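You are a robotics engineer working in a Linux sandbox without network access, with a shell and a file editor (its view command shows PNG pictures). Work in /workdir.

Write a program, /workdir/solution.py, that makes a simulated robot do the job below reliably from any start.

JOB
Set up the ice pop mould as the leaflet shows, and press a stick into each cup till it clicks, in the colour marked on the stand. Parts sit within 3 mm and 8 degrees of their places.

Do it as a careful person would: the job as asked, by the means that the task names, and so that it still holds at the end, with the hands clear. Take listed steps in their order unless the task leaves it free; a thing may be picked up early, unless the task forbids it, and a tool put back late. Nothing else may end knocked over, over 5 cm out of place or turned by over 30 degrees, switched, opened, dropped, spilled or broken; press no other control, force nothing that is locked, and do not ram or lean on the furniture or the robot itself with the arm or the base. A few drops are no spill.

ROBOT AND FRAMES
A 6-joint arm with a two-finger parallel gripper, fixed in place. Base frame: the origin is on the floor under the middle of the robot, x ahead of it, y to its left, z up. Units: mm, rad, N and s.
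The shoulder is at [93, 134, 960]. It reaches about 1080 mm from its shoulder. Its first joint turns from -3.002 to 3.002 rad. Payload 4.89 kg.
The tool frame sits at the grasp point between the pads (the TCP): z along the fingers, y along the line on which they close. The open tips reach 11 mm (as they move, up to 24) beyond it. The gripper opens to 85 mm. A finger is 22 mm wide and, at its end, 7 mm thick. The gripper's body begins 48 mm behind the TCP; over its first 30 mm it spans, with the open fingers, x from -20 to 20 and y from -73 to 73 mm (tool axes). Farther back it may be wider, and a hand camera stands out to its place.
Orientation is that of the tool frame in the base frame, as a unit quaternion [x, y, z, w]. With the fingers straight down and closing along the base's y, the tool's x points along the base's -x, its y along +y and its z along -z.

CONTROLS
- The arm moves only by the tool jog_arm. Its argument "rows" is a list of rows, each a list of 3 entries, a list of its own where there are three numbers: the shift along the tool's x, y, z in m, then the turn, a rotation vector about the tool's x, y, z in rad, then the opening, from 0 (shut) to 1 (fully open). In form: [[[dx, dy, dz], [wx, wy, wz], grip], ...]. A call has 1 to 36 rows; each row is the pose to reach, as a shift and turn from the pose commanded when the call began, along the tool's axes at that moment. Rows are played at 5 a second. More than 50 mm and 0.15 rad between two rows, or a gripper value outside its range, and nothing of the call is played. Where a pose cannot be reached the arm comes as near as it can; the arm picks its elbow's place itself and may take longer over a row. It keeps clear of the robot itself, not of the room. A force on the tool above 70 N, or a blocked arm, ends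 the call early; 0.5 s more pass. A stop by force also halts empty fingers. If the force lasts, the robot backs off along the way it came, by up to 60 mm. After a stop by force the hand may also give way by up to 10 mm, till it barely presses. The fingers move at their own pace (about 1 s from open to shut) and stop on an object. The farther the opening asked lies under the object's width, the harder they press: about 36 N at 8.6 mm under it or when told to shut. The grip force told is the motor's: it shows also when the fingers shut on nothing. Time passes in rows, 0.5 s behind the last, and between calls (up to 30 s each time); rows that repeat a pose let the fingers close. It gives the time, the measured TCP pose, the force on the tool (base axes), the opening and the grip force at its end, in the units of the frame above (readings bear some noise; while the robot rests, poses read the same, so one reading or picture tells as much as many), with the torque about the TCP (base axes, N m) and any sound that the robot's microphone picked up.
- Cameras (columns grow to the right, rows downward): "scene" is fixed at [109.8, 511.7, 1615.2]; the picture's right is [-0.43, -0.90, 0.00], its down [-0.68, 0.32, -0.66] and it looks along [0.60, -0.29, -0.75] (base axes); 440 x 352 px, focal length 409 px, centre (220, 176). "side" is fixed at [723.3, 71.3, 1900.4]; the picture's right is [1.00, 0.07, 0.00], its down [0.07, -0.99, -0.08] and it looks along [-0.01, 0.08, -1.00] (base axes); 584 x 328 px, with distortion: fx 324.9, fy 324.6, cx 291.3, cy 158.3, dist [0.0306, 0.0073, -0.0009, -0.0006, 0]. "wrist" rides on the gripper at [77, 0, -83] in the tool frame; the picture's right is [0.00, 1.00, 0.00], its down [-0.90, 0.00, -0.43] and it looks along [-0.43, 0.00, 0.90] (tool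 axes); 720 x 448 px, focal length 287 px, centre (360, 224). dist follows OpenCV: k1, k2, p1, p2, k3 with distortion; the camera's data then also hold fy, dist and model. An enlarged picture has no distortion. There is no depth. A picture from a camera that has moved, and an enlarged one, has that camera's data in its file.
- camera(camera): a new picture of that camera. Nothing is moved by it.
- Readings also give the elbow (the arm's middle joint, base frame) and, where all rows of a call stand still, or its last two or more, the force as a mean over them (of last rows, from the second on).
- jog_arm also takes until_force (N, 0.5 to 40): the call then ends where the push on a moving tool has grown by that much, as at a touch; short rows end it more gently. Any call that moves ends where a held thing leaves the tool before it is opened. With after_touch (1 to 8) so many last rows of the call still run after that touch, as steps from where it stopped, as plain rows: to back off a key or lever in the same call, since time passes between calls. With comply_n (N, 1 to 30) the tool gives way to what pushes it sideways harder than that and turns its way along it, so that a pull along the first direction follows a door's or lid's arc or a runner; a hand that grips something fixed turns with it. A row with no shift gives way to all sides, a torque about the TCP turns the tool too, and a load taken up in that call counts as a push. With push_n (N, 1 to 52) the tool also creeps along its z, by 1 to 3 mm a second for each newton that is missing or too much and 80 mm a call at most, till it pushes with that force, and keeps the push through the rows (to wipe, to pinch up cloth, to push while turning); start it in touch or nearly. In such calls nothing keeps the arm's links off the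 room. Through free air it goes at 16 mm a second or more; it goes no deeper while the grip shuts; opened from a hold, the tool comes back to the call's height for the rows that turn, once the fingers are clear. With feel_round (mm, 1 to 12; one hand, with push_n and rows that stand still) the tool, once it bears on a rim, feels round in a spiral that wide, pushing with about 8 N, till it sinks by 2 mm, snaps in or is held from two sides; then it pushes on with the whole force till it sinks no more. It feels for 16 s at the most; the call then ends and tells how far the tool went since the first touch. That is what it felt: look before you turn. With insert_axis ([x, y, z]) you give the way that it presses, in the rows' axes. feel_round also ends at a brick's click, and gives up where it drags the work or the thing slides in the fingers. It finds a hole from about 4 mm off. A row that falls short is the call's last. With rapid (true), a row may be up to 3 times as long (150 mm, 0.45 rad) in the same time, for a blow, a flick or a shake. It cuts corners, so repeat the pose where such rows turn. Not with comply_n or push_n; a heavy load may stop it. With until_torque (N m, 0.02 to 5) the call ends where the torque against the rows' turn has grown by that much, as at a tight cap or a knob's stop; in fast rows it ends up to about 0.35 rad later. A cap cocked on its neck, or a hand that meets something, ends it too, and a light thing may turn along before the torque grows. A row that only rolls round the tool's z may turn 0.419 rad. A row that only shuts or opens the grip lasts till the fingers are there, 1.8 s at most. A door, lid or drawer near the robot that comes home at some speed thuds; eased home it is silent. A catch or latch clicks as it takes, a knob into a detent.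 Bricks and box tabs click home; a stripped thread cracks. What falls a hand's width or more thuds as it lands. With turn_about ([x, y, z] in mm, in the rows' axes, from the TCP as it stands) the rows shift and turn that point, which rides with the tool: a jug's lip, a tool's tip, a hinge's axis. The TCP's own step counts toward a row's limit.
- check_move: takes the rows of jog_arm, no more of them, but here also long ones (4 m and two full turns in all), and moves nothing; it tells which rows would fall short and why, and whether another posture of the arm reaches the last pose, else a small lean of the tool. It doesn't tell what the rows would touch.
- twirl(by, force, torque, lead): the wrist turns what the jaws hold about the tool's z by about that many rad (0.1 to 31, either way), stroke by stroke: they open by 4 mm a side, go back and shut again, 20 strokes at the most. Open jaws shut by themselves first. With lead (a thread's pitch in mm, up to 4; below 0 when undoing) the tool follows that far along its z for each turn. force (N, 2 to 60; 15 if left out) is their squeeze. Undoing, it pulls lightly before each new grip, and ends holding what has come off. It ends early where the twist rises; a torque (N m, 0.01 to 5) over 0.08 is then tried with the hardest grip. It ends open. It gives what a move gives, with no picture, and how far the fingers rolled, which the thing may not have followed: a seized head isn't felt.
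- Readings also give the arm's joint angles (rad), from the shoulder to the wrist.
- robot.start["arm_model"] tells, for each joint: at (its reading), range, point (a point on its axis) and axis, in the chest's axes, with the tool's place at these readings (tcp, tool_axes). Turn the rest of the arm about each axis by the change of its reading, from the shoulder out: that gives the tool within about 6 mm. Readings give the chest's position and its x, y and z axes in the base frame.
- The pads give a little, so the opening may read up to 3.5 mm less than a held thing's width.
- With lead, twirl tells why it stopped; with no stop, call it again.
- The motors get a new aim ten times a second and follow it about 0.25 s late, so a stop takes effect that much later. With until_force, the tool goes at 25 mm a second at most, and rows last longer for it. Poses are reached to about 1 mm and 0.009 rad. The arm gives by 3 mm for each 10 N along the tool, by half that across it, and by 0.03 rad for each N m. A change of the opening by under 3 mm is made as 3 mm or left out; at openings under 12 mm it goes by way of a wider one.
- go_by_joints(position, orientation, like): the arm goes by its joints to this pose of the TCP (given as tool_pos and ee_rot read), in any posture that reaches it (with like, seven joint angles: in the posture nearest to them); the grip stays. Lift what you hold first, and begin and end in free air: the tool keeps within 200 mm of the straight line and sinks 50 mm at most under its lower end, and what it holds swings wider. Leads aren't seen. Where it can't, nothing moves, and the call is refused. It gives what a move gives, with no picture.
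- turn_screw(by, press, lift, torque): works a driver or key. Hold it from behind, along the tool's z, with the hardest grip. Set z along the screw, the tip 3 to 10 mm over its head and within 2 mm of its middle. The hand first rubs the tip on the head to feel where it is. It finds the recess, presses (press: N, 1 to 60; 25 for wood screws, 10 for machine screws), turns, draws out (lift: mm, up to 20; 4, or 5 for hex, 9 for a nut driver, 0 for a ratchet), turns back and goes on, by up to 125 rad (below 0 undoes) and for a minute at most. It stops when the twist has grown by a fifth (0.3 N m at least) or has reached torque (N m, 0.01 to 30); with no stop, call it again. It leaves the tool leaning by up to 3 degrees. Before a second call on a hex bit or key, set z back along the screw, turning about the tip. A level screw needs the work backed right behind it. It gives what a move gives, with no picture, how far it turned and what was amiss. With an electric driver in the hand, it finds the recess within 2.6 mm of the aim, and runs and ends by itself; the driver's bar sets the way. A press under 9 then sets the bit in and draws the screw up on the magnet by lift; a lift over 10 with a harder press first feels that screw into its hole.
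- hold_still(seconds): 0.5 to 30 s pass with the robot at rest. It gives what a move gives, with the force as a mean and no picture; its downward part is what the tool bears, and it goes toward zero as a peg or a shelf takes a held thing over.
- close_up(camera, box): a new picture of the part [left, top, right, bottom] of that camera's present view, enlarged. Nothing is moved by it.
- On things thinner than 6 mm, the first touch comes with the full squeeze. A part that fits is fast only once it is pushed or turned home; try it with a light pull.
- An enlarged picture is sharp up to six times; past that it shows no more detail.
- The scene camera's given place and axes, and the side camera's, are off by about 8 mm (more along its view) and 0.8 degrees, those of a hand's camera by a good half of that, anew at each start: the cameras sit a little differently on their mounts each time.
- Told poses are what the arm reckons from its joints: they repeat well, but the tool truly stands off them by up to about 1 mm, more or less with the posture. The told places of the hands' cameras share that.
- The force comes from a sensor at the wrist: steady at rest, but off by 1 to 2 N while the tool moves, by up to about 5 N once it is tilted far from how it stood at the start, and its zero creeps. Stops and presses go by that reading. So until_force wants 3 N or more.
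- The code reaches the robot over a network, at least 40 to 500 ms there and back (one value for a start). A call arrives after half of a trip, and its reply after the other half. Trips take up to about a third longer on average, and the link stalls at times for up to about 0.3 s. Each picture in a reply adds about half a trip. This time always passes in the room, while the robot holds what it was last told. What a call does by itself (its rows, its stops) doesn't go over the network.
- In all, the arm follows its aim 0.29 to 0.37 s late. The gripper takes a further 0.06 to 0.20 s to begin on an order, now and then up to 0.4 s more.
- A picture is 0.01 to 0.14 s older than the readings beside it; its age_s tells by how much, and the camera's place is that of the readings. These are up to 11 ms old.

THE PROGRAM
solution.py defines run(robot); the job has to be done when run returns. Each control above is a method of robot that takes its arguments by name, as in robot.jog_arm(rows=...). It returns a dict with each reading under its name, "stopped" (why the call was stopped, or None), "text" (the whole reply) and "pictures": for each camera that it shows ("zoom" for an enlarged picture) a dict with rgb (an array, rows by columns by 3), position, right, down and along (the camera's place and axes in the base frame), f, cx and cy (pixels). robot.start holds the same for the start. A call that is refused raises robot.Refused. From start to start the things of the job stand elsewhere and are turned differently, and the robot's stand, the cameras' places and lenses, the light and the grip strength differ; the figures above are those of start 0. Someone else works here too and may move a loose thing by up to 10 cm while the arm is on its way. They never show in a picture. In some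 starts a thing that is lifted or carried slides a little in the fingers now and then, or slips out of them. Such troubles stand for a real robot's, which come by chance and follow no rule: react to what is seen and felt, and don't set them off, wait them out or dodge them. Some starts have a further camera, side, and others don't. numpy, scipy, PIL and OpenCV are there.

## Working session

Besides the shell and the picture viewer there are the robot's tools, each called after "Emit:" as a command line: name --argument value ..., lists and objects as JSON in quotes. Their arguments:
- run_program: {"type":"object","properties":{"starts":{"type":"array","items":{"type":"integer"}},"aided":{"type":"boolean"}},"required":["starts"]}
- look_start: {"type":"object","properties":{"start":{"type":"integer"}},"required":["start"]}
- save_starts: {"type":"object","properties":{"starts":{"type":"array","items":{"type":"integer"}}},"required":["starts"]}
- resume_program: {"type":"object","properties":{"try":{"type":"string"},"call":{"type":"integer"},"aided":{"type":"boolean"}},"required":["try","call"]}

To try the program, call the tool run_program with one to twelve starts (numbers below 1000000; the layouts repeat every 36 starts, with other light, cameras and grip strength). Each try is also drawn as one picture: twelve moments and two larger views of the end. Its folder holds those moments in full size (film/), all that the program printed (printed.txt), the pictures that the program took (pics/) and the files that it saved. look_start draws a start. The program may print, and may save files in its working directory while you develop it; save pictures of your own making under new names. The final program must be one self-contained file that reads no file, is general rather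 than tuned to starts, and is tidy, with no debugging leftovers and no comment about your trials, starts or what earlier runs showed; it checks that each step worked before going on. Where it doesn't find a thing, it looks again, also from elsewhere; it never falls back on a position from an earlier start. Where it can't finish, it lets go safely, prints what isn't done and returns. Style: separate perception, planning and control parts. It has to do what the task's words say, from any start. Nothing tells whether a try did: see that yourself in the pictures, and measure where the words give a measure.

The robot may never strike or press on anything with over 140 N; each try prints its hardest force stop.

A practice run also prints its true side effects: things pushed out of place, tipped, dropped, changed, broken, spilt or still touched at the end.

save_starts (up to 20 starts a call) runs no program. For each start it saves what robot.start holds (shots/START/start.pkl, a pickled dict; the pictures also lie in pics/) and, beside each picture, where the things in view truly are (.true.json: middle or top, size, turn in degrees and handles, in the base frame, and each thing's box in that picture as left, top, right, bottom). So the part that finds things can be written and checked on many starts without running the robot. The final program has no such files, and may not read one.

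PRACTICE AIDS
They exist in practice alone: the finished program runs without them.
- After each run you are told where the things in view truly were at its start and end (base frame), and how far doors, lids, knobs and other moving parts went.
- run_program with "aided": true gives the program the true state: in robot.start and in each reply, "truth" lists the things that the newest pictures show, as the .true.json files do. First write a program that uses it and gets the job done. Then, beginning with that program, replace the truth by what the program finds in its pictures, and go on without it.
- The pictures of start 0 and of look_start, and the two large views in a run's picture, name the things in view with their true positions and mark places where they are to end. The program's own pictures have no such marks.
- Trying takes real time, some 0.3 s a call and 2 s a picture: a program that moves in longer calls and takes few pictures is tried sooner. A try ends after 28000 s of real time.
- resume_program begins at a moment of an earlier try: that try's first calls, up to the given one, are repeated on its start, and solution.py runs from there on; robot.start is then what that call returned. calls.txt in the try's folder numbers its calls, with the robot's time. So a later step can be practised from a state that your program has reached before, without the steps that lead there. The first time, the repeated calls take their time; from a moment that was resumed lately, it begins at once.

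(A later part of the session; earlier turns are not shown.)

```bash
cd /workdir && ls && wc -l src/* dev.py && cat src/a_geometry.py src/b_shapes.py
```

```text
bod2.py
dev.py
dims.py
e1.py
e2.py
e3.py
e4.py
kin.py
lay.py
mont.py
pics
runs
shots
solution.py
src
start0
t_hand.py
t_route.py
v
xl.py
xlib.py
  108 src/a_geometry.py
  198 src/b_shapes.py
   17 src/c_fit.py
  201 src/e_space.py
   71 src/g_arm.py
   18 dev.py
  613 total
"""Sets up the ice pop mould: two rails, six cups and six sticks, in the leaflet's order.

The file has five parts: geometry, the shapes of the things, perception, planning and control.
Lengths are in mm, angles in rad. Poses are 4 x 4 matrices. Most of the work is done in the
board's frame: x along the board, y away from the labelled side, z up from the table top.
"""
import functools
import itertools
from dataclasses import dataclass

import cv2
import numpy as np
from scipy import ndimage
from scipy.spatial import ConvexHull
from scipy.spatial.transform import Rotation

# ======================================================================================
# Geometry
# ======================================================================================

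X, Y, Z = np.eye(3)
rad = np.radians


def unit(v):
    v = np.asarray(v, float)
    return v / np.maximum(np.linalg.norm(v, axis=-1, keepdims=True), 1e-12)


def pose(position=(0, 0, 0), axes=None):
    result = np.eye(4)
    result[:3, 3] = position
    if axes is not None:
        result[:3, :3] = axes
    return result


def shift(x=0.0, y=0.0, z=0.0):
    return pose((x, y, z))


def turn(vector):
    return pose(axes=Rotation.from_rotvec(vector).as_matrix())


def nudge(step):
    """The pose made of a shift (first three numbers) and a rotation vector (last three)."""
    return pose(step[:3], Rotation.from_rotvec(step[3:6]).as_matrix())


def step_between(a, b):
    """The shift and rotation vector, in the axes of a, that lead from pose a to pose b."""
    relative = invert(a) @ b
    return np.r_[relative[:3, 3], Rotation.from_matrix(relative[:3, :3]).as_rotvec()]


def invert(T):
    return pose(-T[:3, :3].T @ T[:3, 3], T[:3, :3].T)


def apply(T, points):
    """Points moved by a pose, or by each pose of a stack."""
    points = np.asarray(points, float)
    if T.ndim == 2:
        return points @ T[:3, :3].T + T[:3, 3]
    return points @ np.swapaxes(T[:, :3, :3], 1, 2) + T[:, None, :3, 3]


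def axes_from(z, x_hint):
    """Axes with the given z, and with x as near to the hint as can be."""
    z = unit(z)
    y = np.cross(z, x_hint)
    if np.linalg.norm(y) < 1e-6:
        y = np.cross(z, np.roll(x_hint, 1))
    y = unit(y)
    return np.column_stack([np.cross(y, z), y, z])


def heading(angle):
    return np.array([np.cos(angle), np.sin(angle), 0.0])


def yaw_of(T):
    return np.arctan2(T[1, 0], T[0, 0])


def tilt_of(T):
    return np.arccos(np.clip(T[2, 2], -1, 1))


def wrap(angle, period=2 * np.pi):
    return (angle + period / 2) % period - period / 2


def distance(a, b):
    return float(np.linalg.norm(a[:3, 3] - b[:3, 3]))


def circle(radius, z=0.0, centre=(0, 0), count=24):
    angles = np.arange(count) * 2 * np.pi / count
    return np.column_stack([centre[0] + radius * np.cos(angles),
                            centre[1] + radius * np.sin(angles), np.full(count, float(z))])


def line(a, b, count):
    return np.linspace(np.asarray(a, float), np.asarray(b, float), count)


# ======================================================================================
# Shapes of the things
# ======================================================================================

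BEVELS = unit([d for d in itertools.product((-1, 0, 1), repeat=3) if any(d)])
EDGE_SPACING = 2.5


class Solid:
    """A convex piece, kept as the planes that bound it."""

    def __init__(self, points):
        points = np.asarray(points, float)
        self.hull = ConvexHull(points)
        self.points = points[self.hull.vertices]
        normals = np.vstack([self.hull.equations[:, :3], BEVELS])
        self.normals = unit(np.unique(normals.round(3) + 0.0, axis=0))
        self.offsets = (self.points @ self.normals.T).max(0)
        self.low, self.high = self.points.min(0), self.points.max(0)

    def gap(self, points):
        """About how far each point lies outside the piece; below zero inside it."""
        return (points @ self.normals.T - self.offsets).max(-1)

    def entry(self, eye, points, grow=0.0):
        """Where the ray from the eye (0) to each point (1) enters the piece; inf if it misses."""
        rays = points - eye
        to_middle = (self.low + self.high) / 2 - eye
        radius = np.linalg.norm(self.high - self.low) / 2 + 2 * abs(grow)
        near = np.linalg.norm(np.cross(unit(rays), to_middle), axis=1) < radius
        result = np.full(len(points), np.inf)
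        if near.any():
            slope = rays[near] @ self.normals.T + 1e-9
            crossing = (self.offsets + grow - self.normals @ eye) / slope
            enter = np.where(slope < 0, crossing, -np.inf).max(1)
            leave = np.where(slope > 0, crossing, np.inf).min(1)
            result[near] = np.where((enter < leave) & (leave > 0), enter, np.inf)
        return result

    def edges(self):
        """Rows of point, tangent and the normals of the two faces that meet there."""
        rows, hull = [], self.hull
        for i, neighbours in enumerate(hull.neighbors):
            for j in neighbours[neighbours > i]:
                first, second = hull.equations[i, :3], hull.equations[j, :3]
                if first @ second < 0.9999:
                    a, b = hull.points[np.intersect1d(hull.simplices[i], hull.simplices[j])]
                    count = int(np.clip(np.linalg.norm(b - a) / EDGE_SPACING, 1, 40))
                    rows += [(a + (b - a) * (k + 0.5) / count, unit(b - a), first, second)
                             for k in range(count)]
        return np.array(rows)


def box(xs, ys, zs):
    return Solid(list(itertools.product(xs, ys, zs)))


def lathe(profile, centre=(0, 0), count=24):
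    """A round piece from pairs of radius and height."""
    return Solid(np.vstack([circle(r, z, centre, count) for r, z in profile]))


def loft(levels):
    """A piece of oblong section, from half length, half width and height at each level."""
    return Solid([(sx * x, sy * y, z) for x, y, z in levels for sx in (-1, 1) for sy in (-1, 1)])


def mouth(radius, z, centre=(0, 0), up=1):
    """The edge rows of a round hole in a face that looks up (or down)."""
    count = int(np.clip(2 * np.pi * radius / EDGE_SPACING, 16, 36))
    outward = circle(1, count=count)
    return np.stack([circle(radius, z, centre, count), np.cross(Z, outward),
                     np.tile(up * Z, (count, 1)), -outward], 1)


class Shape:
    """A thing's convex pieces, and the edges by which it is found in pictures."""

    def __init__(self, solids, mouths=(), plain=()):
        self.solids = list(solids) + list(plain)
        groups = [solid.edges() for solid in solids] + list(mouths)
        self.edges = np.concatenate(groups) if groups else np.zeros((0, 4, 3))
        self.is_mouth = np.arange(len(self.edges)) >= len(self.edges) - sum(map(len, mouths))
        self.corners = np.vstack([solid.points for solid in self.solids])


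BOARD_TOP = 9.0
BOARD_X, BOARD_Y = (-340, 340), (-67.5, 137.5)
RACK_TOP = 71.0
RACK_X, RACK_ROWS, RACK_HALF_WIDTH = (150, 330), (-43.5, 25.5), 20
RACK_HOLES = [(x, y) for y in RACK_ROWS for x in (175, 240, 305)]
RAIL_RESTS = [(-225, 101.5), (225, 101.5)]
REST_TOP = 21.0
BOARD = Shape(
    [box(RACK_X, (y - RACK_HALF_WIDTH, y + RACK_HALF_WIDTH), (BOARD_TOP, RACK_TOP)) for y in RACK_ROWS],
    [mouth(7.2, RACK_TOP, hole) for hole in RACK_HOLES],
    [box(BOARD_X, BOARD_Y, (0, BOARD_TOP))]
    + [box((x + dx - 6, x + dx + 6), (y - 26, y + 26), (BOARD_TOP, REST_TOP))
       for x, y in RAIL_RESTS for dx in (-55, 55)])

WALL_TOP, PEG_TOP = 74.0, 91.0
PEG_X, ROW_Y = 100.0, 32.0
CUP_XS = (-56.0, 0.0, 56.0)
STAND = Shape(
    [box((s * 92, s * 108), (-64, 64), (0, WALL_TOP)) for s in (-1, 1)]
    + [box((-92, 92), (-64, 64), (0, 6)), box((-92, 92), (-64, -61), (6, 38))]
    + [lathe([(3.0, WALL_TOP), (3.0, PEG_TOP - 1.5), (1.5, PEG_TOP)], (sx * PEG_X, sy * ROW_Y), 12)
       for sx in (-1, 1) for sy in (-1, 1)])

RAIL_HALF = np.array([110.0, 22.0, 5.0])
RAIL = Shape(
    [box(*np.outer(RAIL_HALF, (-1, 1)))],
    [mouth(radius, up * RAIL_HALF[2], (x, 0), up) for up in (1, -1)
     for radius, xs in ((16.0, CUP_XS), (3.4, (-PEG_X, PEG_X))) for x in xs])

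CUP_HEIGHT, COLLAR_FOOT, COLLAR_RADIUS, CUP_BORE = 82.0, 70.0, 19.7, 13.45
CUP = Shape(
    [lathe([(12.0, 0), (13.2, 1.5), (15.5, COLLAR_FOOT)]),
     lathe([(COLLAR_RADIUS, COLLAR_FOOT), (COLLAR_RADIUS, CUP_HEIGHT)])],
    [mouth(CUP_BORE, CUP_HEIGHT)])

# A stick's origin lies in the middle of its disc's underside; z points to the handle's end.
STICK_TIP, PLUG_FOOT, DISC_TOP, HANDLE_TOP, DISC_RADIUS = -61.0, -5.0, 4.0, 38.0, 19.6
HANDLE_HALF = np.array([11.0, 6.0])
STICK = Shape(
    [lathe([(DISC_RADIUS - 1, 0), (DISC_RADIUS, 1), (DISC_RADIUS, DISC_TOP - 1), (DISC_RADIUS - 1, DISC_TOP)]),
     lathe([(11.0, PLUG_FOOT), (12.6, PLUG_FOOT + 2), (12.6, 0)]),
     loft([(2.0, 1.6, STICK_TIP), (3.8, 1.6, STICK_TIP + 6), (3.8, 1.6, PLUG_FOOT)]),
     Solid([(sx * (x - cut_x), sy * (HANDLE_HALF[1] - cut_y), z)
            for x, z in ((9.8, DISC_TOP), (11.0, 31), (9.6, 35.5), (5.5, HANDLE_TOP))
            for cut_x, cut_y in ((0, 1.3), (1.3, 0)) for sx in (-1, 1) for sy in (-1, 1)])])


@dataclass(eq=False)
class Body:
    """A thing on the table. A part that has been put in its place knows its seat."""
    kind: str
    shape: Shape
    pose: np.ndarray
    tint: str = None
    seat: object = None
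    tries: int = 0

    def at(self, new_pose):
        return Body(self.kind, self.shape, new_pose, self.tint)

    @property
    def middle(self):
        return apply(self.pose, (self.shape.corners.min(0) + self.shape.corners.max(0)) / 2)

    def entry(self, eye, points, grow=0.0):
        inverse = invert(self.pose)
        eye, points = apply(inverse, eye), apply(inverse, points)
        return np.min([solid.entry(eye, points, grow) for solid in self.shape.solids], axis=0)

    def gap(self, points):
        local = apply(invert(self.pose), points)
        return np.min([solid.gap(local) for solid in self.shape.solids], axis=0)


def beads(a, b, radius):
    """Balls (rows of x, y, z and radius) that fill a rod."""
    count = int(np.linalg.norm(np.subtract(b, a)) / (0.9 * radius)) + 2
    return np.column_stack([line(a, b, count), np.full(count, radius)])


FULL_OPENING = 85.0
CAMERA_IN_TOOL = pose((77.0, 0.0, -82.2), axes_from((-0.4302, 0, 0.9027), Y))


def finger_tip(opening):
    """How far the tips reach beyond the TCP at an opening; the linkage swings them forward."""
    return np.sqrt(57.5 ** 2 - (opening / 2 - 5.6) ** 2) - 33.0


@functools.lru_cache(maxsize=None)
def hand_balls(opening):
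    """The gripper and its camera as balls in the tool frame: the finger pads, and all the rest."""
    face, tip = opening / 2, finger_tip(opening)
    inner = np.array([face + 7.6, tip - 44.0])
    outer = inner + (18.0, -6.5)
    swing = 0.8 * (1 - opening / FULL_OPENING) - 0.117
    crank = np.array([30.6 + 31.7 * np.cos(swing), -83.5 + 31.7 * np.sin(swing)])
    pads = [beads((x, face + 3.7, tip - 3.7), (x, face + 3.7, tip - 35), 3.7)[::2] for x in (-7.3, 0, 7.3)]
    pads += [beads((-9.5, face + y, tip - 1.5), (9.5, face + y, tip - 1.5), 1.5)[::5] for y in (1.5, 5.5)]
    links = [((face + 8, tip - 11), (face + 9.5, tip - 33), 5.0, (-3, 3)),
             (inner + (6, 4), outer, 8.0, (-7, 7)),
             (inner, (13.2, -77.5), 7.5, (-13, 0, 13)),
             (outer, crank, 8.0, (-7, 7)),
             (crank, (30.6, -83.5), 10.0, (0,))]
    rest = [beads((x, *a), (x, *b), radius) for a, b, radius, xs in links for x in xs]
    pads, rest = (np.vstack([np.vstack(group) * (1, side, 1, 1) for side in (1, -1)]) for group in (pads, rest))
    body = [beads((0, 0, -100), (0, 0, -150), 42.0), beads((0, -18, -88), (0, 18, -88), 29.0),
            beads((84, -5, -96), (84, 5, -96), 21.0), beads((40, 0, -122), (80, 0, -105), 12.0)]
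    body += [beads((-42, y, -108), (-42, y, -82), 17.0) for y in (-8, 8)]
    return pads, np.vstack([rest] + body)
```

```bash
cd /workdir && cat src/c_fit.py src/e_space.py src/g_arm.py dev.py
```

```text
# ======================================================================================
# Perception
# ======================================================================================

def sample(image, pixels):
    """Bilinear look-up of an array of pixel positions."""
    flat = np.reshape(pixels, (-1, 2)).astype(np.float32) - 0.5
    padded = np.resize(flat, (len(flat) // 1024 + 1, 1024, 2))
    values = cv2.remap(image, padded, None, cv2.INTER_LINEAR, borderMode=cv2.BORDER_REPLICATE)
    return values.reshape((-1,) + image.shape[2:])[:len(flat)].reshape(pixels.shape[:-1] + image.shape[2:])


def told_camera(picture):
    axes = np.column_stack([picture["right"], picture["down"], picture["along"]])
    return pose(picture["position"], Rotation.from_matrix(axes).as_matrix())


# ======================================================================================
# Planning
# ======================================================================================

class Kinematics:
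    """The six-joint arm, solved in closed form for the elbow-up posture."""

    def __init__(self, start):
        model = start["arm_model"]
        points = np.array(model["point"]) + start["chest position"]
        axes = np.array(model["axis"])
        tcp = np.array(model["tcp"]) + start["chest position"]
        self.origin = points[0]
        self.upper = np.linalg.norm(np.cross(points[3] - points[1], axes[1]))
        self.fore = np.linalg.norm(np.cross(points[4] - points[3], axes[1]))
        self.side = (points[5] - points[0]) @ axes[1]
        self.wrist = abs((points[6] - points[5]) @ axes[5])
        self.hand = (tcp - points[5]) @ axes[6]
        self.limits = np.delete(np.array(model["range"]), 2, axis=0)

    def _directions(self, first):
        zero = np.zeros_like(first)
        return (np.stack([np.cos(first), np.sin(first), zero], -1),
                np.stack([-np.sin(first), np.cos(first), zero], -1))

    def forward(self, joints):
        """Tool poses in the base frame, and the places of the arm's joints."""
        q = np.atleast_2d(joints)
        out, across = self._directions(q[:, 0])
        sin, cos = (lambda a: np.sin(a)[:, None]), (lambda a: np.cos(a)[:, None])
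        fore_angle = q[:, 1] + q[:, 2]
        pitch = fore_angle - q[:, 3]
        elbow = self.origin + self.upper * (sin(q[:, 1]) * out + cos(q[:, 1]) * Z)
        wrist = elbow + self.fore * (sin(fore_angle) * out + cos(fore_angle) * Z)
        link = cos(pitch) * out - sin(pitch) * Z
        z = (-cos(pitch) * Z - sin(pitch) * out) * sin(q[:, 4]) + across * cos(q[:, 4])
        x = -link * cos(q[:, 5]) - np.cross(z, link) * sin(q[:, 5])
        knuckle = wrist + self.side * across
        centre = knuckle + self.wrist * link
        poses = np.tile(np.eye(4), (len(q), 1, 1))
        poses[:, :3] = np.stack([x, np.cross(z, x), z, centre + self.hand * z], -1)
        return poses, (elbow, wrist, knuckle, centre)

    def inverse(self, poses):
        """Joint angles for tool poses in the base frame; NaN where out of reach."""
        poses = np.reshape(poses, (-1, 4, 4))
        x, z = poses[:, :3, 0], poses[:, :3, 2]
        centre = poses[:, :3, 3] - self.hand * z - self.origin
        dot = lambda a, b: np.sum(a * b, -1)
        with np.errstate(invalid="ignore", divide="ignore"):
            first = (np.arctan2(centre[:, 1], centre[:, 0])
                     - np.arcsin(self.side / np.hypot(centre[:, 0], centre[:, 1])))
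            out, across = self._directions(first)
            fifth = np.arccos(np.clip(dot(z, across), -1, 1))
            pitch = np.arctan2(-dot(z, out), -z[:, 2])
            link = np.cos(pitch)[:, None] * out - np.sin(pitch)[:, None] * Z
            sixth = np.arctan2(-dot(x, np.cross(z, link)), -dot(x, link))
            wrist = centre - self.wrist * link
            ahead, up = dot(wrist, out), wrist[:, 2]
            elbow = np.arccos((ahead ** 2 + up ** 2 - self.upper ** 2 - self.fore ** 2)
                              / (2 * self.upper * self.fore))
            second = np.arctan2(ahead, up) - np.arctan2(self.fore * np.sin(elbow),
                                                        self.upper + self.fore * np.cos(elbow))
        return np.stack([first, second, elbow, second + elbow - pitch, fifth, sixth], -1)


JOINT_MARGINS = np.array([0.1, 0.1, 0.12, 0.08, 0.1, 0.07])
WRIST_MARGIN = 0.3      # keeps the fifth joint off its singular position
FAR = 40.0              # gaps are not measured beyond this


class Space:
    """What the arm can reach and what it would touch. Poses are in the board's frame."""

    def __init__(self, start):
        self.kinematics = Kinematics(start)
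        self.frame = np.eye(4)

    @property
    def shoulder(self):
        return apply(invert(self.frame), self.kinematics.origin)

    def joints(self, tools):
        return self.kinematics.inverse(self.frame @ np.asarray(tools))

    def tools(self, joints):
        return invert(self.frame) @ self.kinematics.forward(joints)[0]

    def allowed(self, joints, share=1.0):
        low, high = self.kinematics.limits.T
        inside = (joints > low + share * JOINT_MARGINS) & (joints < high - share * JOINT_MARGINS)
        return inside.all(-1) & (np.sin(joints[..., 4]) > share * WRIST_MARGIN)

    def _balls(self, joints, opening, load):
        """Centres and radii of balls round hand, load and arm, and the hand's gap to the forearm."""
        tools, places = self.kinematics.forward(joints)
        elbow, wrist, knuckle, centre = places
        pads, rest = hand_balls(float(round(opening)))
        hand = np.vstack([pads, rest + (0, 0, 0, 2.0)] + ([] if load is None else [load]))
        centres, radii = [apply(tools, hand[:, :3])], [hand[:, 3]]
        across, z = unit(knuckle - wrist), tools[:, :3, 2]
        for a, b, count, radius in ((elbow, elbow + 140 * across, 3, 68), (elbow, wrist, 11, 48),
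                                    (wrist - 5 * across, knuckle, 5, 48), (knuckle, centre, 4, 48),
                                    (centre - 12 * z, centre + 90 * z, 4, 46)):
            centres.append(np.linspace(a, b, count, axis=1))
            radii.append(np.full(count, radius))
        big = hand[:, 3] > 9
        apart = np.linalg.norm(centres[0][:, big, None] - centres[2][:, None], axis=-1).min(-1)
        own_gap = (apart - hand[big, 3]).min(-1) - 60
        return apply(invert(self.frame), np.concatenate(centres, 1)), np.concatenate(radii), own_gap

    def gaps(self, joints, opening, bodies, load=None):
        """For each posture, the least gap to the table, to the arm itself and to each body."""
        centres, radii, own_gap = self._balls(np.atleast_2d(joints), opening, load)
        return np.column_stack([(centres[..., 2] - radii).min(1), own_gap,
                                ball_gaps(centres, radii, bodies)]).clip(max=FAR)

    def along(self, first, last, straight):
        """Closely spaced postures between two others, with the TCP on a line or left to swing."""
        ends = self.tools([first, last])
        count = int(max(distance(*ends) / 8, np.abs(last - first).max() / 0.04)) + 2
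        joints = np.linspace(first, last, count)
        if straight:
            tools = self.tools(joints)
            tools[:, :3, 3] = line(ends[0, :3, 3], ends[1, :3, 3], count)
            joints = self.joints(tools)
            if not self.allowed(joints[1:-1], 0.5).all() or np.abs(np.diff(joints, axis=0)).max() > 0.2:
                return None
        return joints

    def raised(self, tool, height):
        """The posture with the tool at least this high, drawn toward the robot if need be."""
        if tool[2, 3] >= height:
            return self.joints(tool)[0]
        inward = unit((self.shoulder - tool[:3, 3]) * (1, 1, 0))
        tools = [pose((height - tool[2, 3]) * Z + pull * inward) @ tool for pull in range(0, 240, 15)]
        joints = self.joints(tools)
        joints = joints[self.allowed(joints) & (abs(joints[:, 5] - self.joints(tool)[0, 5]) < 1)]
        return joints[0] if len(joints) else None

    def route(self, start, goal, opening, bodies, load=None, room=20.0):
        """The lowest clear path from one tool pose to another, or None."""
        ends = self.joints([start, goal])
        if not np.isfinite(ends).all():
            return None
        at_ends = self.gaps(ends, opening, bodies, load).clip(max=room + 1.5) - 1.5
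        for straight, height in sorted(itertools.product((True, False), (0, 130, 170, 210, 260, 330, 420)),
                                       key=lambda option: option[1] + 120 * (not option[0])):
            stops = [ends[0], self.raised(start, height), self.raised(goal, height), ends[1]]
            if any(stop is None for stop in stops):
                continue
            legs = [self.along(a, b, straight) for a, b in zip(stops, stops[1:])]
            if any(leg is None for leg in legs):
                continue
            joints = np.vstack(legs)
            tools = self.tools(joints)
            travelled = np.linalg.norm(tools[:, None, :3, 3] - np.array([start, goal])[:, :3, 3], axis=-1)
            needed = (at_ends + 0.3 * travelled[..., None]).min(1).clip(max=room)
            if (self.gaps(joints, opening, bodies, load) >= needed).all():
                return tools
        return None


def ball_gaps(centres, radii, bodies):
    """The least gap between each set of balls and each body, up to FAR."""
    result = np.full((len(centres), len(bodies)), FAR)
    top = max((apply(body.pose, body.shape.corners)[:, 2].max() for body in bodies), default=0)
    sets, balls = np.nonzero(centres[..., 2] - radii < top + FAR)
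    points, sizes = centres[sets, balls], radii[balls]

    def box_gap(places, low, high):
        return np.linalg.norm(np.maximum(np.maximum(low - places, places - high), 0), axis=1)

    for column, body in enumerate(bodies):
        corners = apply(body.pose, body.shape.corners)
        near = np.flatnonzero(box_gap(points, corners.min(0), corners.max(0)) - sizes < FAR)
        local = apply(invert(body.pose), points[near])
        for solid in body.shape.solids:
            gap = box_gap(local, solid.low, solid.high) - sizes[near]
            close = gap < FAR / 2
            gap[close] = np.maximum(solid.gap(local[close]) - sizes[near][close],
                                    np.where(gap[close] > -sizes[near][close], gap[close], -np.inf))
            np.minimum.at(result[:, column], sets[near], gap)
    return result


def aimed(eye, target, roll):
    """The tool pose whose camera, at the eye, sees the target a little above the fingers."""
    camera = pose(eye, axes_from(np.subtract(target, eye), np.cross(-Z, heading(roll))))
    return camera @ turn(-0.2 * X) @ invert(CAMERA_IN_TOOL)


def overview_pose(space, eye, target, roll):
    """A reachable tool pose as near as can be to a wanted view."""
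    inward = unit((space.shoulder - eye) * (1, 1, 0))
    tools = np.array([aimed(eye + pull * inward, target, roll + rad(extra))
                      for pull in range(0, 400, 20) for extra in (0, 15, -15, 30, -30)])
    tools = tools[space.allowed(space.joints(tools), 1.5)]
    return tools[0] if len(tools) else None


# ======================================================================================
# Control
# ======================================================================================

class Setback(Exception):
    """A step did not work out; the job looks again and plans anew."""


MAX_ROWS = 36


def paced(tools, step, angle=0.13):
    """Poses along a path, one for each row, starting and ending softly."""
    steps = np.array([step_between(a, b) for a, b in zip(tools, tools[1:])])
    effort = np.maximum(np.linalg.norm(steps[:, :3], axis=1) / step, np.linalg.norm(steps[:, 3:], axis=1) / angle)
    progress = np.r_[0, np.cumsum(effort + 1e-9)]
    count = int(np.ceil(progress[-1]))
    speeds = np.r_[1 / 3, 2 / 3, np.ones(count - 2), 2 / 3, 1 / 3] if count > 2 else np.ones(count)
    places = np.interp(np.cumsum(speeds) / speeds.sum() * progress[-1], progress, np.arange(len(tools)))
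    index = np.minimum(places.astype(int), len(steps) - 1)
    return [tools[i] @ nudge(steps[i] * (place - i)) for i, place in zip(index, places)]


class Arm:
    """Moves the arm, works the gripper and takes pictures. Poses are in the board's frame."""

    def __init__(self, robot, space):
        self.robot, self.space = robot, space
        self.reply = robot.start
        self.asked_opening = FULL_OPENING
        self.bias = np.eye(4)

    @property
    def reading(self):
        return pose(self.reply["tool_pos"], Rotation.from_quat(self.reply["ee_rot"]).as_matrix())

    @property
    def pose(self):
        """The tool's pose, brought into line with the latest picture's camera pose."""
        return invert(self.space.frame) @ self.reading @ self.bias

    @property
    def opening(self):
        return self.reply["opening"]

    def play(self, tools, rest=0, **options):
        """Sends one row for each pose, then rests; tells whether all rows were played."""
        tools, origin = list(tools) + [tools[-1]] * rest, self.pose
        grip = float(np.clip(self.asked_opening / FULL_OPENING, 0, 1))
        for first in range(0, len(tools), MAX_ROWS):
            batch = tools[first:first + MAX_ROWS]
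            steps = [step_between(origin, tool) for tool in batch]
            rows = [[(step[:3] / 1000).tolist(), step[3:].tolist(), grip] for step in steps]
            self.reply = self.robot.jog_arm(rows=rows, **options)
            if self.reply["stopped"]:
                return False
            origin = batch[-1]
        return True

    def follow(self, path, step=40.0, rest=2):
        return self.play(paced([self.pose] + list(path[1:]), step), rest)

    def move(self, tool, step=20.0, rest=0, **options):
        """A straight move."""
        return self.play(paced([self.pose, tool], step), rest, **options)

    def set_opening(self, opening):
        self.asked_opening = opening
        self.play([self.pose], rest=1)


import pickle
def truth_frame(robot):
    r=sorted([t for t in robot.start['truth'] if 'rail' in t['name']],key=lambda t:-t['centre'][1])
    a,b=np.array(r[0]['centre']),np.array(r[1]['centre'])
    return pose((a+b)/2,axes_from(Z,unit([1,-1,0])))@shift(0,-101.5,-26)
OVERVIEWS=[((-330,-140,400),(-300,20,0),90),((0,-250,330),(0,0,30),90),((290,-160,400),(280,10,0),90),
        ((250,60,400),(300,40,0),0),((60,190,400),(140,50,0),-40),((-250,170,400),(-230,30,0),200),((-40,0,420),(-40,40,0),140)]
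def run(robot):
    sp=Space(robot.start); arm=Arm(robot,sp); sp.frame=truth_frame(robot); log=[]
    env=[Body('x',Shape([],plain=[box((-500,500),(-180,300),(0,150)),box((-500,500),(300,700),(0,330))]),np.eye(4))]
    for e,t,r in OVERVIEWS:
        T=overview_pose(sp,np.array(e,float),t,rad(r)); p=sp.route(arm.pose,T,85,env)
        if p is None: print('no route',e); continue
        if not arm.follow(p): print(arm.reply['text'])
        rep=robot.camera(camera='wrist')
        log.append(dict(pic=rep['pictures']['wrist'],read={k:v for k,v in arm.reply.items() if k!='pictures'},err=step_between(T,arm.pose)))
    print(arm.reply['time'],np.abs([l['err'] for l in log]).max(0).round(3))
    pickle.dump(dict(log=log,B=sp.frame,start=robot.start),open('log.pkl','wb'))
```

```bash
cd /workdir && cat dims.py lay.py mont.py
```

```text
# offline: measure the parts by bundle adjustment with per-piece scale freedom
import pickle,sys
exec(open('src/a_geometry.py').read()); exec(open('src/b_shapes.py').read()); exec(open('src/c_fit.py').read())
np.set_printoptions(precision=2,suppress=True,linewidth=200)
from mont import mont
L=pickle.load(open(sys.argv[1],'rb')); N=int(sys.argv[2]); B=L['B']; log=L['log'][:N]
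exec(open(sys.argv[3]).read())   # bodies
views=[]; gid={}
for e in log:
    p=e['pic']; C=invert(B)@pose(p['position'],Rotation.from_matrix(np.array([p['right'],p['down'],p['along']]).T).as_matrix())
    views.append(dict(C=C,f=p['f'],c=np.array([p['cx'],p['cy']]),rgb=p['rgb'],im=cv2.GaussianBlur(np.sqrt(p['rgb'].astype('f4')+8),(0,0),0.8),slack=np.eye(4)))
mount=np.eye(4)
# pieces: (shape name, index) -> edges, scale params
pieces={}
for nm,sh in (('BOARD',BOARD),('STAND',STAND),('RAIL',RAIL),('CUP',CUP),('STICK',STICK)):
    gs=[s.edges() for s in sh.solids[:dict(BOARD=3).get(nm,99)]]
    m=sh.edges[sh.is_mouth]; i=0
    while i<len(m):
        r=1
        while i+r<len(m) and not np.allclose(m[i+r,3],[-1,0,0]): r+=1
        gs.append(m[i:i+r]); i+=r
    for k,g in enumerate(gs):
        lo,hi=g[:,0].min(0),g[:,0].max(0)
        pieces[nm,k]=dict(E=g,mid=(lo+hi)/2,half=(hi-lo)/2,d=np.zeros(6),mouth=k>=len(sh.solids[:dict(BOARD=3).get(nm,99)]))
keys=list(pieces); SH=dict(BOARD=BOARD,STAND=STAND,RAIL=RAIL,CUP=CUP,STICK=STICK)
nv,nb=len(views),len(bodies); n=6+6*nv+6*nb+6*len(keys)
for it,(Rmm,free) in enumerate([(7,0),(5,0),(4,0),(3,0),(2,0),(2,1),(2,1),(1.5,1),(1.2,1),(1,1),(1,1)]):
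    H=np.zeros((n,n)); g=np.zeros(n); allr=[]; draws=[]
    for vi,v in enumerate(views):
        C=v['C']@mount@v['slack']; dr=cv2.resize(v['rgb'][...,::-1],None,fx=2,fy=2,interpolation=cv2.INTER_CUBIC)
        for bi,b in enumerate(bodies):
            M=invert(C)@b[1]; eye=invert(M)[:3,3]
            for ki,k in enumerate(keys):
                if k[0]!=b[0]: continue
                pc=pieces[k]; E=pc['E']; a1=np.sum((eye-E[:,0])*E[:,2],1)>0; a2=np.sum((eye-E[:,0])*E[:,3],1)>0
                keep=a1 if pc['mouth'] else (a1!=a2)|(a1&a2&(np.sum(E[:,2]*E[:,3],1)<0.5))
                E=E[keep]
                if not len(E): continue
                W=apply(b[1],E[:,0]); ok=np.ones(len(E),bool)
                for b2 in bodies:
                    I=invert(b2[1])
                    for s in SH[b2[0]].solids: ok&=s.entry(apply(I,C[:3,3]),apply(I,W),-0.3 if b2 is b else 0.5)>0.995
                rel=(E[:,0]-pc['mid'])/np.maximum(pc['half'],1e-3)*(pc['half']>0.01)
                P=E[:,0]+pc['d'][:3]+rel*pc['d'][3:]
                Pc=apply(M,P); uv=Pc[:,:2]/Pc[:,2:]*v['f']+v['c']
                ok&=(Pc[:,2]>20)&(uv>8).all(1)&(uv<[712,440]).all(1)
                if not ok.any(): continue
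                E,P,Pc,uv,rel=E[ok],P[ok],Pc[ok],uv[ok],rel[ok]
                Q=apply(M,P+E[:,1]*0.1); t=unit(Q[:,:2]/Q[:,2:]*v['f']+v['c']-uv); nn=np.c_[-t[:,1],t[:,0]]
                ppm=v['f']/Pc[:,2]; R=int(max(2,Rmm*np.median(ppm))); s=np.arange(-R-2,R+3.)
                prof=sum(sample(v['im'],uv[:,None]+s[:,None]*nn[:,None]+o*t[:,None]) for o in(-1.5,0,1.5))/3
                G=np.linalg.norm(prof[:,2:]-prof[:,:-2],axis=2); s=s[1:-1]
                pk=(G[:,1:-1]>=G[:,2:])&(G[:,1:-1]>=G[:,:-2]); sc=np.sqrt(G[:,1:-1])*pk*np.exp(-0.5*(s[1:-1]/(0.8*R))**2)
                j=sc.argmax(1)+1; ii=np.arange(len(j)); y0,y1,y2=G[ii,j-1],G[ii,j],G[ii,j+1]
                off=s[j]+np.clip(0.5*(y0-y2)/np.minimum(y0-2*y1+y2,-1e-6),-.5,.5)
                w=np.clip(y1/1.0,0,1)*(y1>0.3)*(sc.max(1)>0)/(1+(off/(0.25*R))**2)/ (1+ (0.15*ppm)**2)
                gc=np.c_[nn*ppm[:,None],-np.sum(nn*Pc[:,:2],1)/Pc[:,2]*ppm]; go=gc@M[:3,:3]
                Jc=-np.c_[gc,np.cross(Pc,gc)]
                J=np.c_[Jc,Jc,go,np.cross(P,go),go*free,go*rel*free]
                idx=np.r_[0:6,6+6*vi:12+6*vi,6+6*nv+6*bi:12+6*nv+6*bi,6+6*nv+6*nb+6*ki:12+6*nv+6*nb+6*ki]
                H[np.ix_(idx,idx)]+=J.T@(J*w[:,None]); g[idx]+=J.T@(w*off); allr+=list(off[w>0]/ppm[w>0])
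                for a in uv: cv2.circle(dr,tuple(((a-0.25)*2*8).astype(int)),9,(255,0,255),-1,cv2.LINE_AA,3)
        draws.append(dr)
    def prior(i,cur,sig):
        H[range(i,i+6),range(i,i+6)]+=1/np.array(sig)**2; g[i:i+6]-=cur/np.array(sig)**2
    prior(0,step_between(np.eye(4),mount),[1]*3+[.002]*3)
    for vi,v in enumerate(views): prior(6+6*vi,step_between(np.eye(4),v['slack']),[.1]*3+[.0004]*3)
    for bi,b in enumerate(bodies):
        if len(b)<4: b.append(b[1].copy())
        prior(6+6*nv+6*bi,step_between(b[3],b[1]),b[2])
    for ki,k in enumerate(keys): prior(6+6*nv+6*nb+6*ki,pieces[k]['d'],[.3]*3+[.6]*3)
    x=np.linalg.solve(H,g); mount=mount@nudge(x[:6])
    for vi,v in enumerate(views): v['slack']=v['slack']@nudge(x[6+6*vi:])
    for bi,b in enumerate(bodies): b[1]=b[1]@nudge(x[6+6*nv+6*bi:])
    for ki,k in enumerate(keys): pieces[k]['d']+=x[6+6*nv+6*nb+6*ki:][:6]
print('median resid mm',np.median(np.abs(allr)),'mount',step_between(np.eye(4),mount)*[1,1,1,1e3,1e3,1e3])
print('slack rms',np.std([step_between(np.eye(4),v['slack'])*[1,1,1,1e3,1e3,1e3] for v in views],0))
for b in bodies: print(b[0],b[1][:3,3],'yaw',np.degrees(yaw_of(b[1])).round(2),'tilt',np.degrees(tilt_of(b[1])).round(2))
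for k,p in pieces.items():
    m=p['mid']+p['d'][:3]; h=p['half']+p['d'][3:]
    if np.any(p['d']): print(k,'mid',m,'half',h,'z',np.array([m[2]-h[2],m[2]+h[2]]))
for i,d in enumerate(draws): cv2.imwrite(f'v/d{i}.png',d)
import json,pickle,numpy as np,glob
def things(s):
    out=[]
    for c in ['scene','side','wrist']:
        try: t=json.load(open(f'shots/{s}/pics/000_{c}.true.json'))['things']
        except FileNotFoundError: continue
        for a in t:
            if not any(b['name']==a['name'] and b['centre']==a['centre'] for b in out): out.append(a)
    return out
def frame(T):
    r=sorted([t for t in T if 'rail' in t['name']],key=lambda t:-t['centre'][1])
    a,b=np.array(r[0]['centre']),np.array(r[1]['centre'])
    u=(b-a)[:2]; L=np.linalg.norm(u); u/=L; v=np.array([-u[1],u[0]])
    return (a+b)[:2]/2-102*v,np.array([u,v]),a[2]-26,L,r
if __name__=='__main__':
  for s in range(36):
    T=things(s); o,R,z,L,r=frame(T)
    S=pickle.load(open(f'shots/{s}/start.pkl','rb'))
    loc=lambda t:tuple(int(x) for x in np.round(R@(np.array(t['centre'][:2])-o)))
    print(s,'o',o.round(),'yaw %.0f'%np.degrees(np.arctan2(R[0,1],R[0,0])),[t['yaw'] for t in r],'L %.0f'%L,'z',z,'sh',S['chest position'][2],'tcp',S['tool_pos'],len(S['pictures']),[loc(t) for t in T if 'stand' in t['name']], 'base',(R@-o).round())
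    print('    cups',' '.join(f"{loc(t)}{'' if t['tilt']<3 else 'T%d'%t['tilt']}" for t in T if 'cup' in t['name']).replace(', ',','))
    print('    ',' '.join(f"{t['name'][0]}{loc(t)}z{int(t['centre'][2]-z)}t{t['tilt']}" for t in T if 'stick' in t['name']).replace(', ',','))
import sys,cv2,numpy as np
def mont(files,cols,out='v/a.png',scale=1.0,label=True):
    ims=[cv2.imread(f) if isinstance(f,str) else f for f in files]
    h=max(i.shape[0] for i in ims); w=max(i.shape[1] for i in ims)
    o=np.zeros((h*((len(ims)+cols-1)//cols),w*cols,3),np.uint8)
    for k,i in enumerate(ims):
        y,x=k//cols*h,k%cols*w; o[y:y+i.shape[0],x:x+i.shape[1]]=i
        if label and isinstance(files[k],str): cv2.putText(o,files[k].split('/')[-1][:-4],(x+3,y+16),0,0.55,(0,255,255),1)
    cv2.imwrite(out,cv2.resize(o,None,fx=scale,fy=scale,interpolation=cv2.INTER_AREA if scale<1 else cv2.INTER_CUBIC))
if __name__=='__main__': mont(sys.argv[3:],int(sys.argv[1]),scale=float(sys.argv[2]))
```

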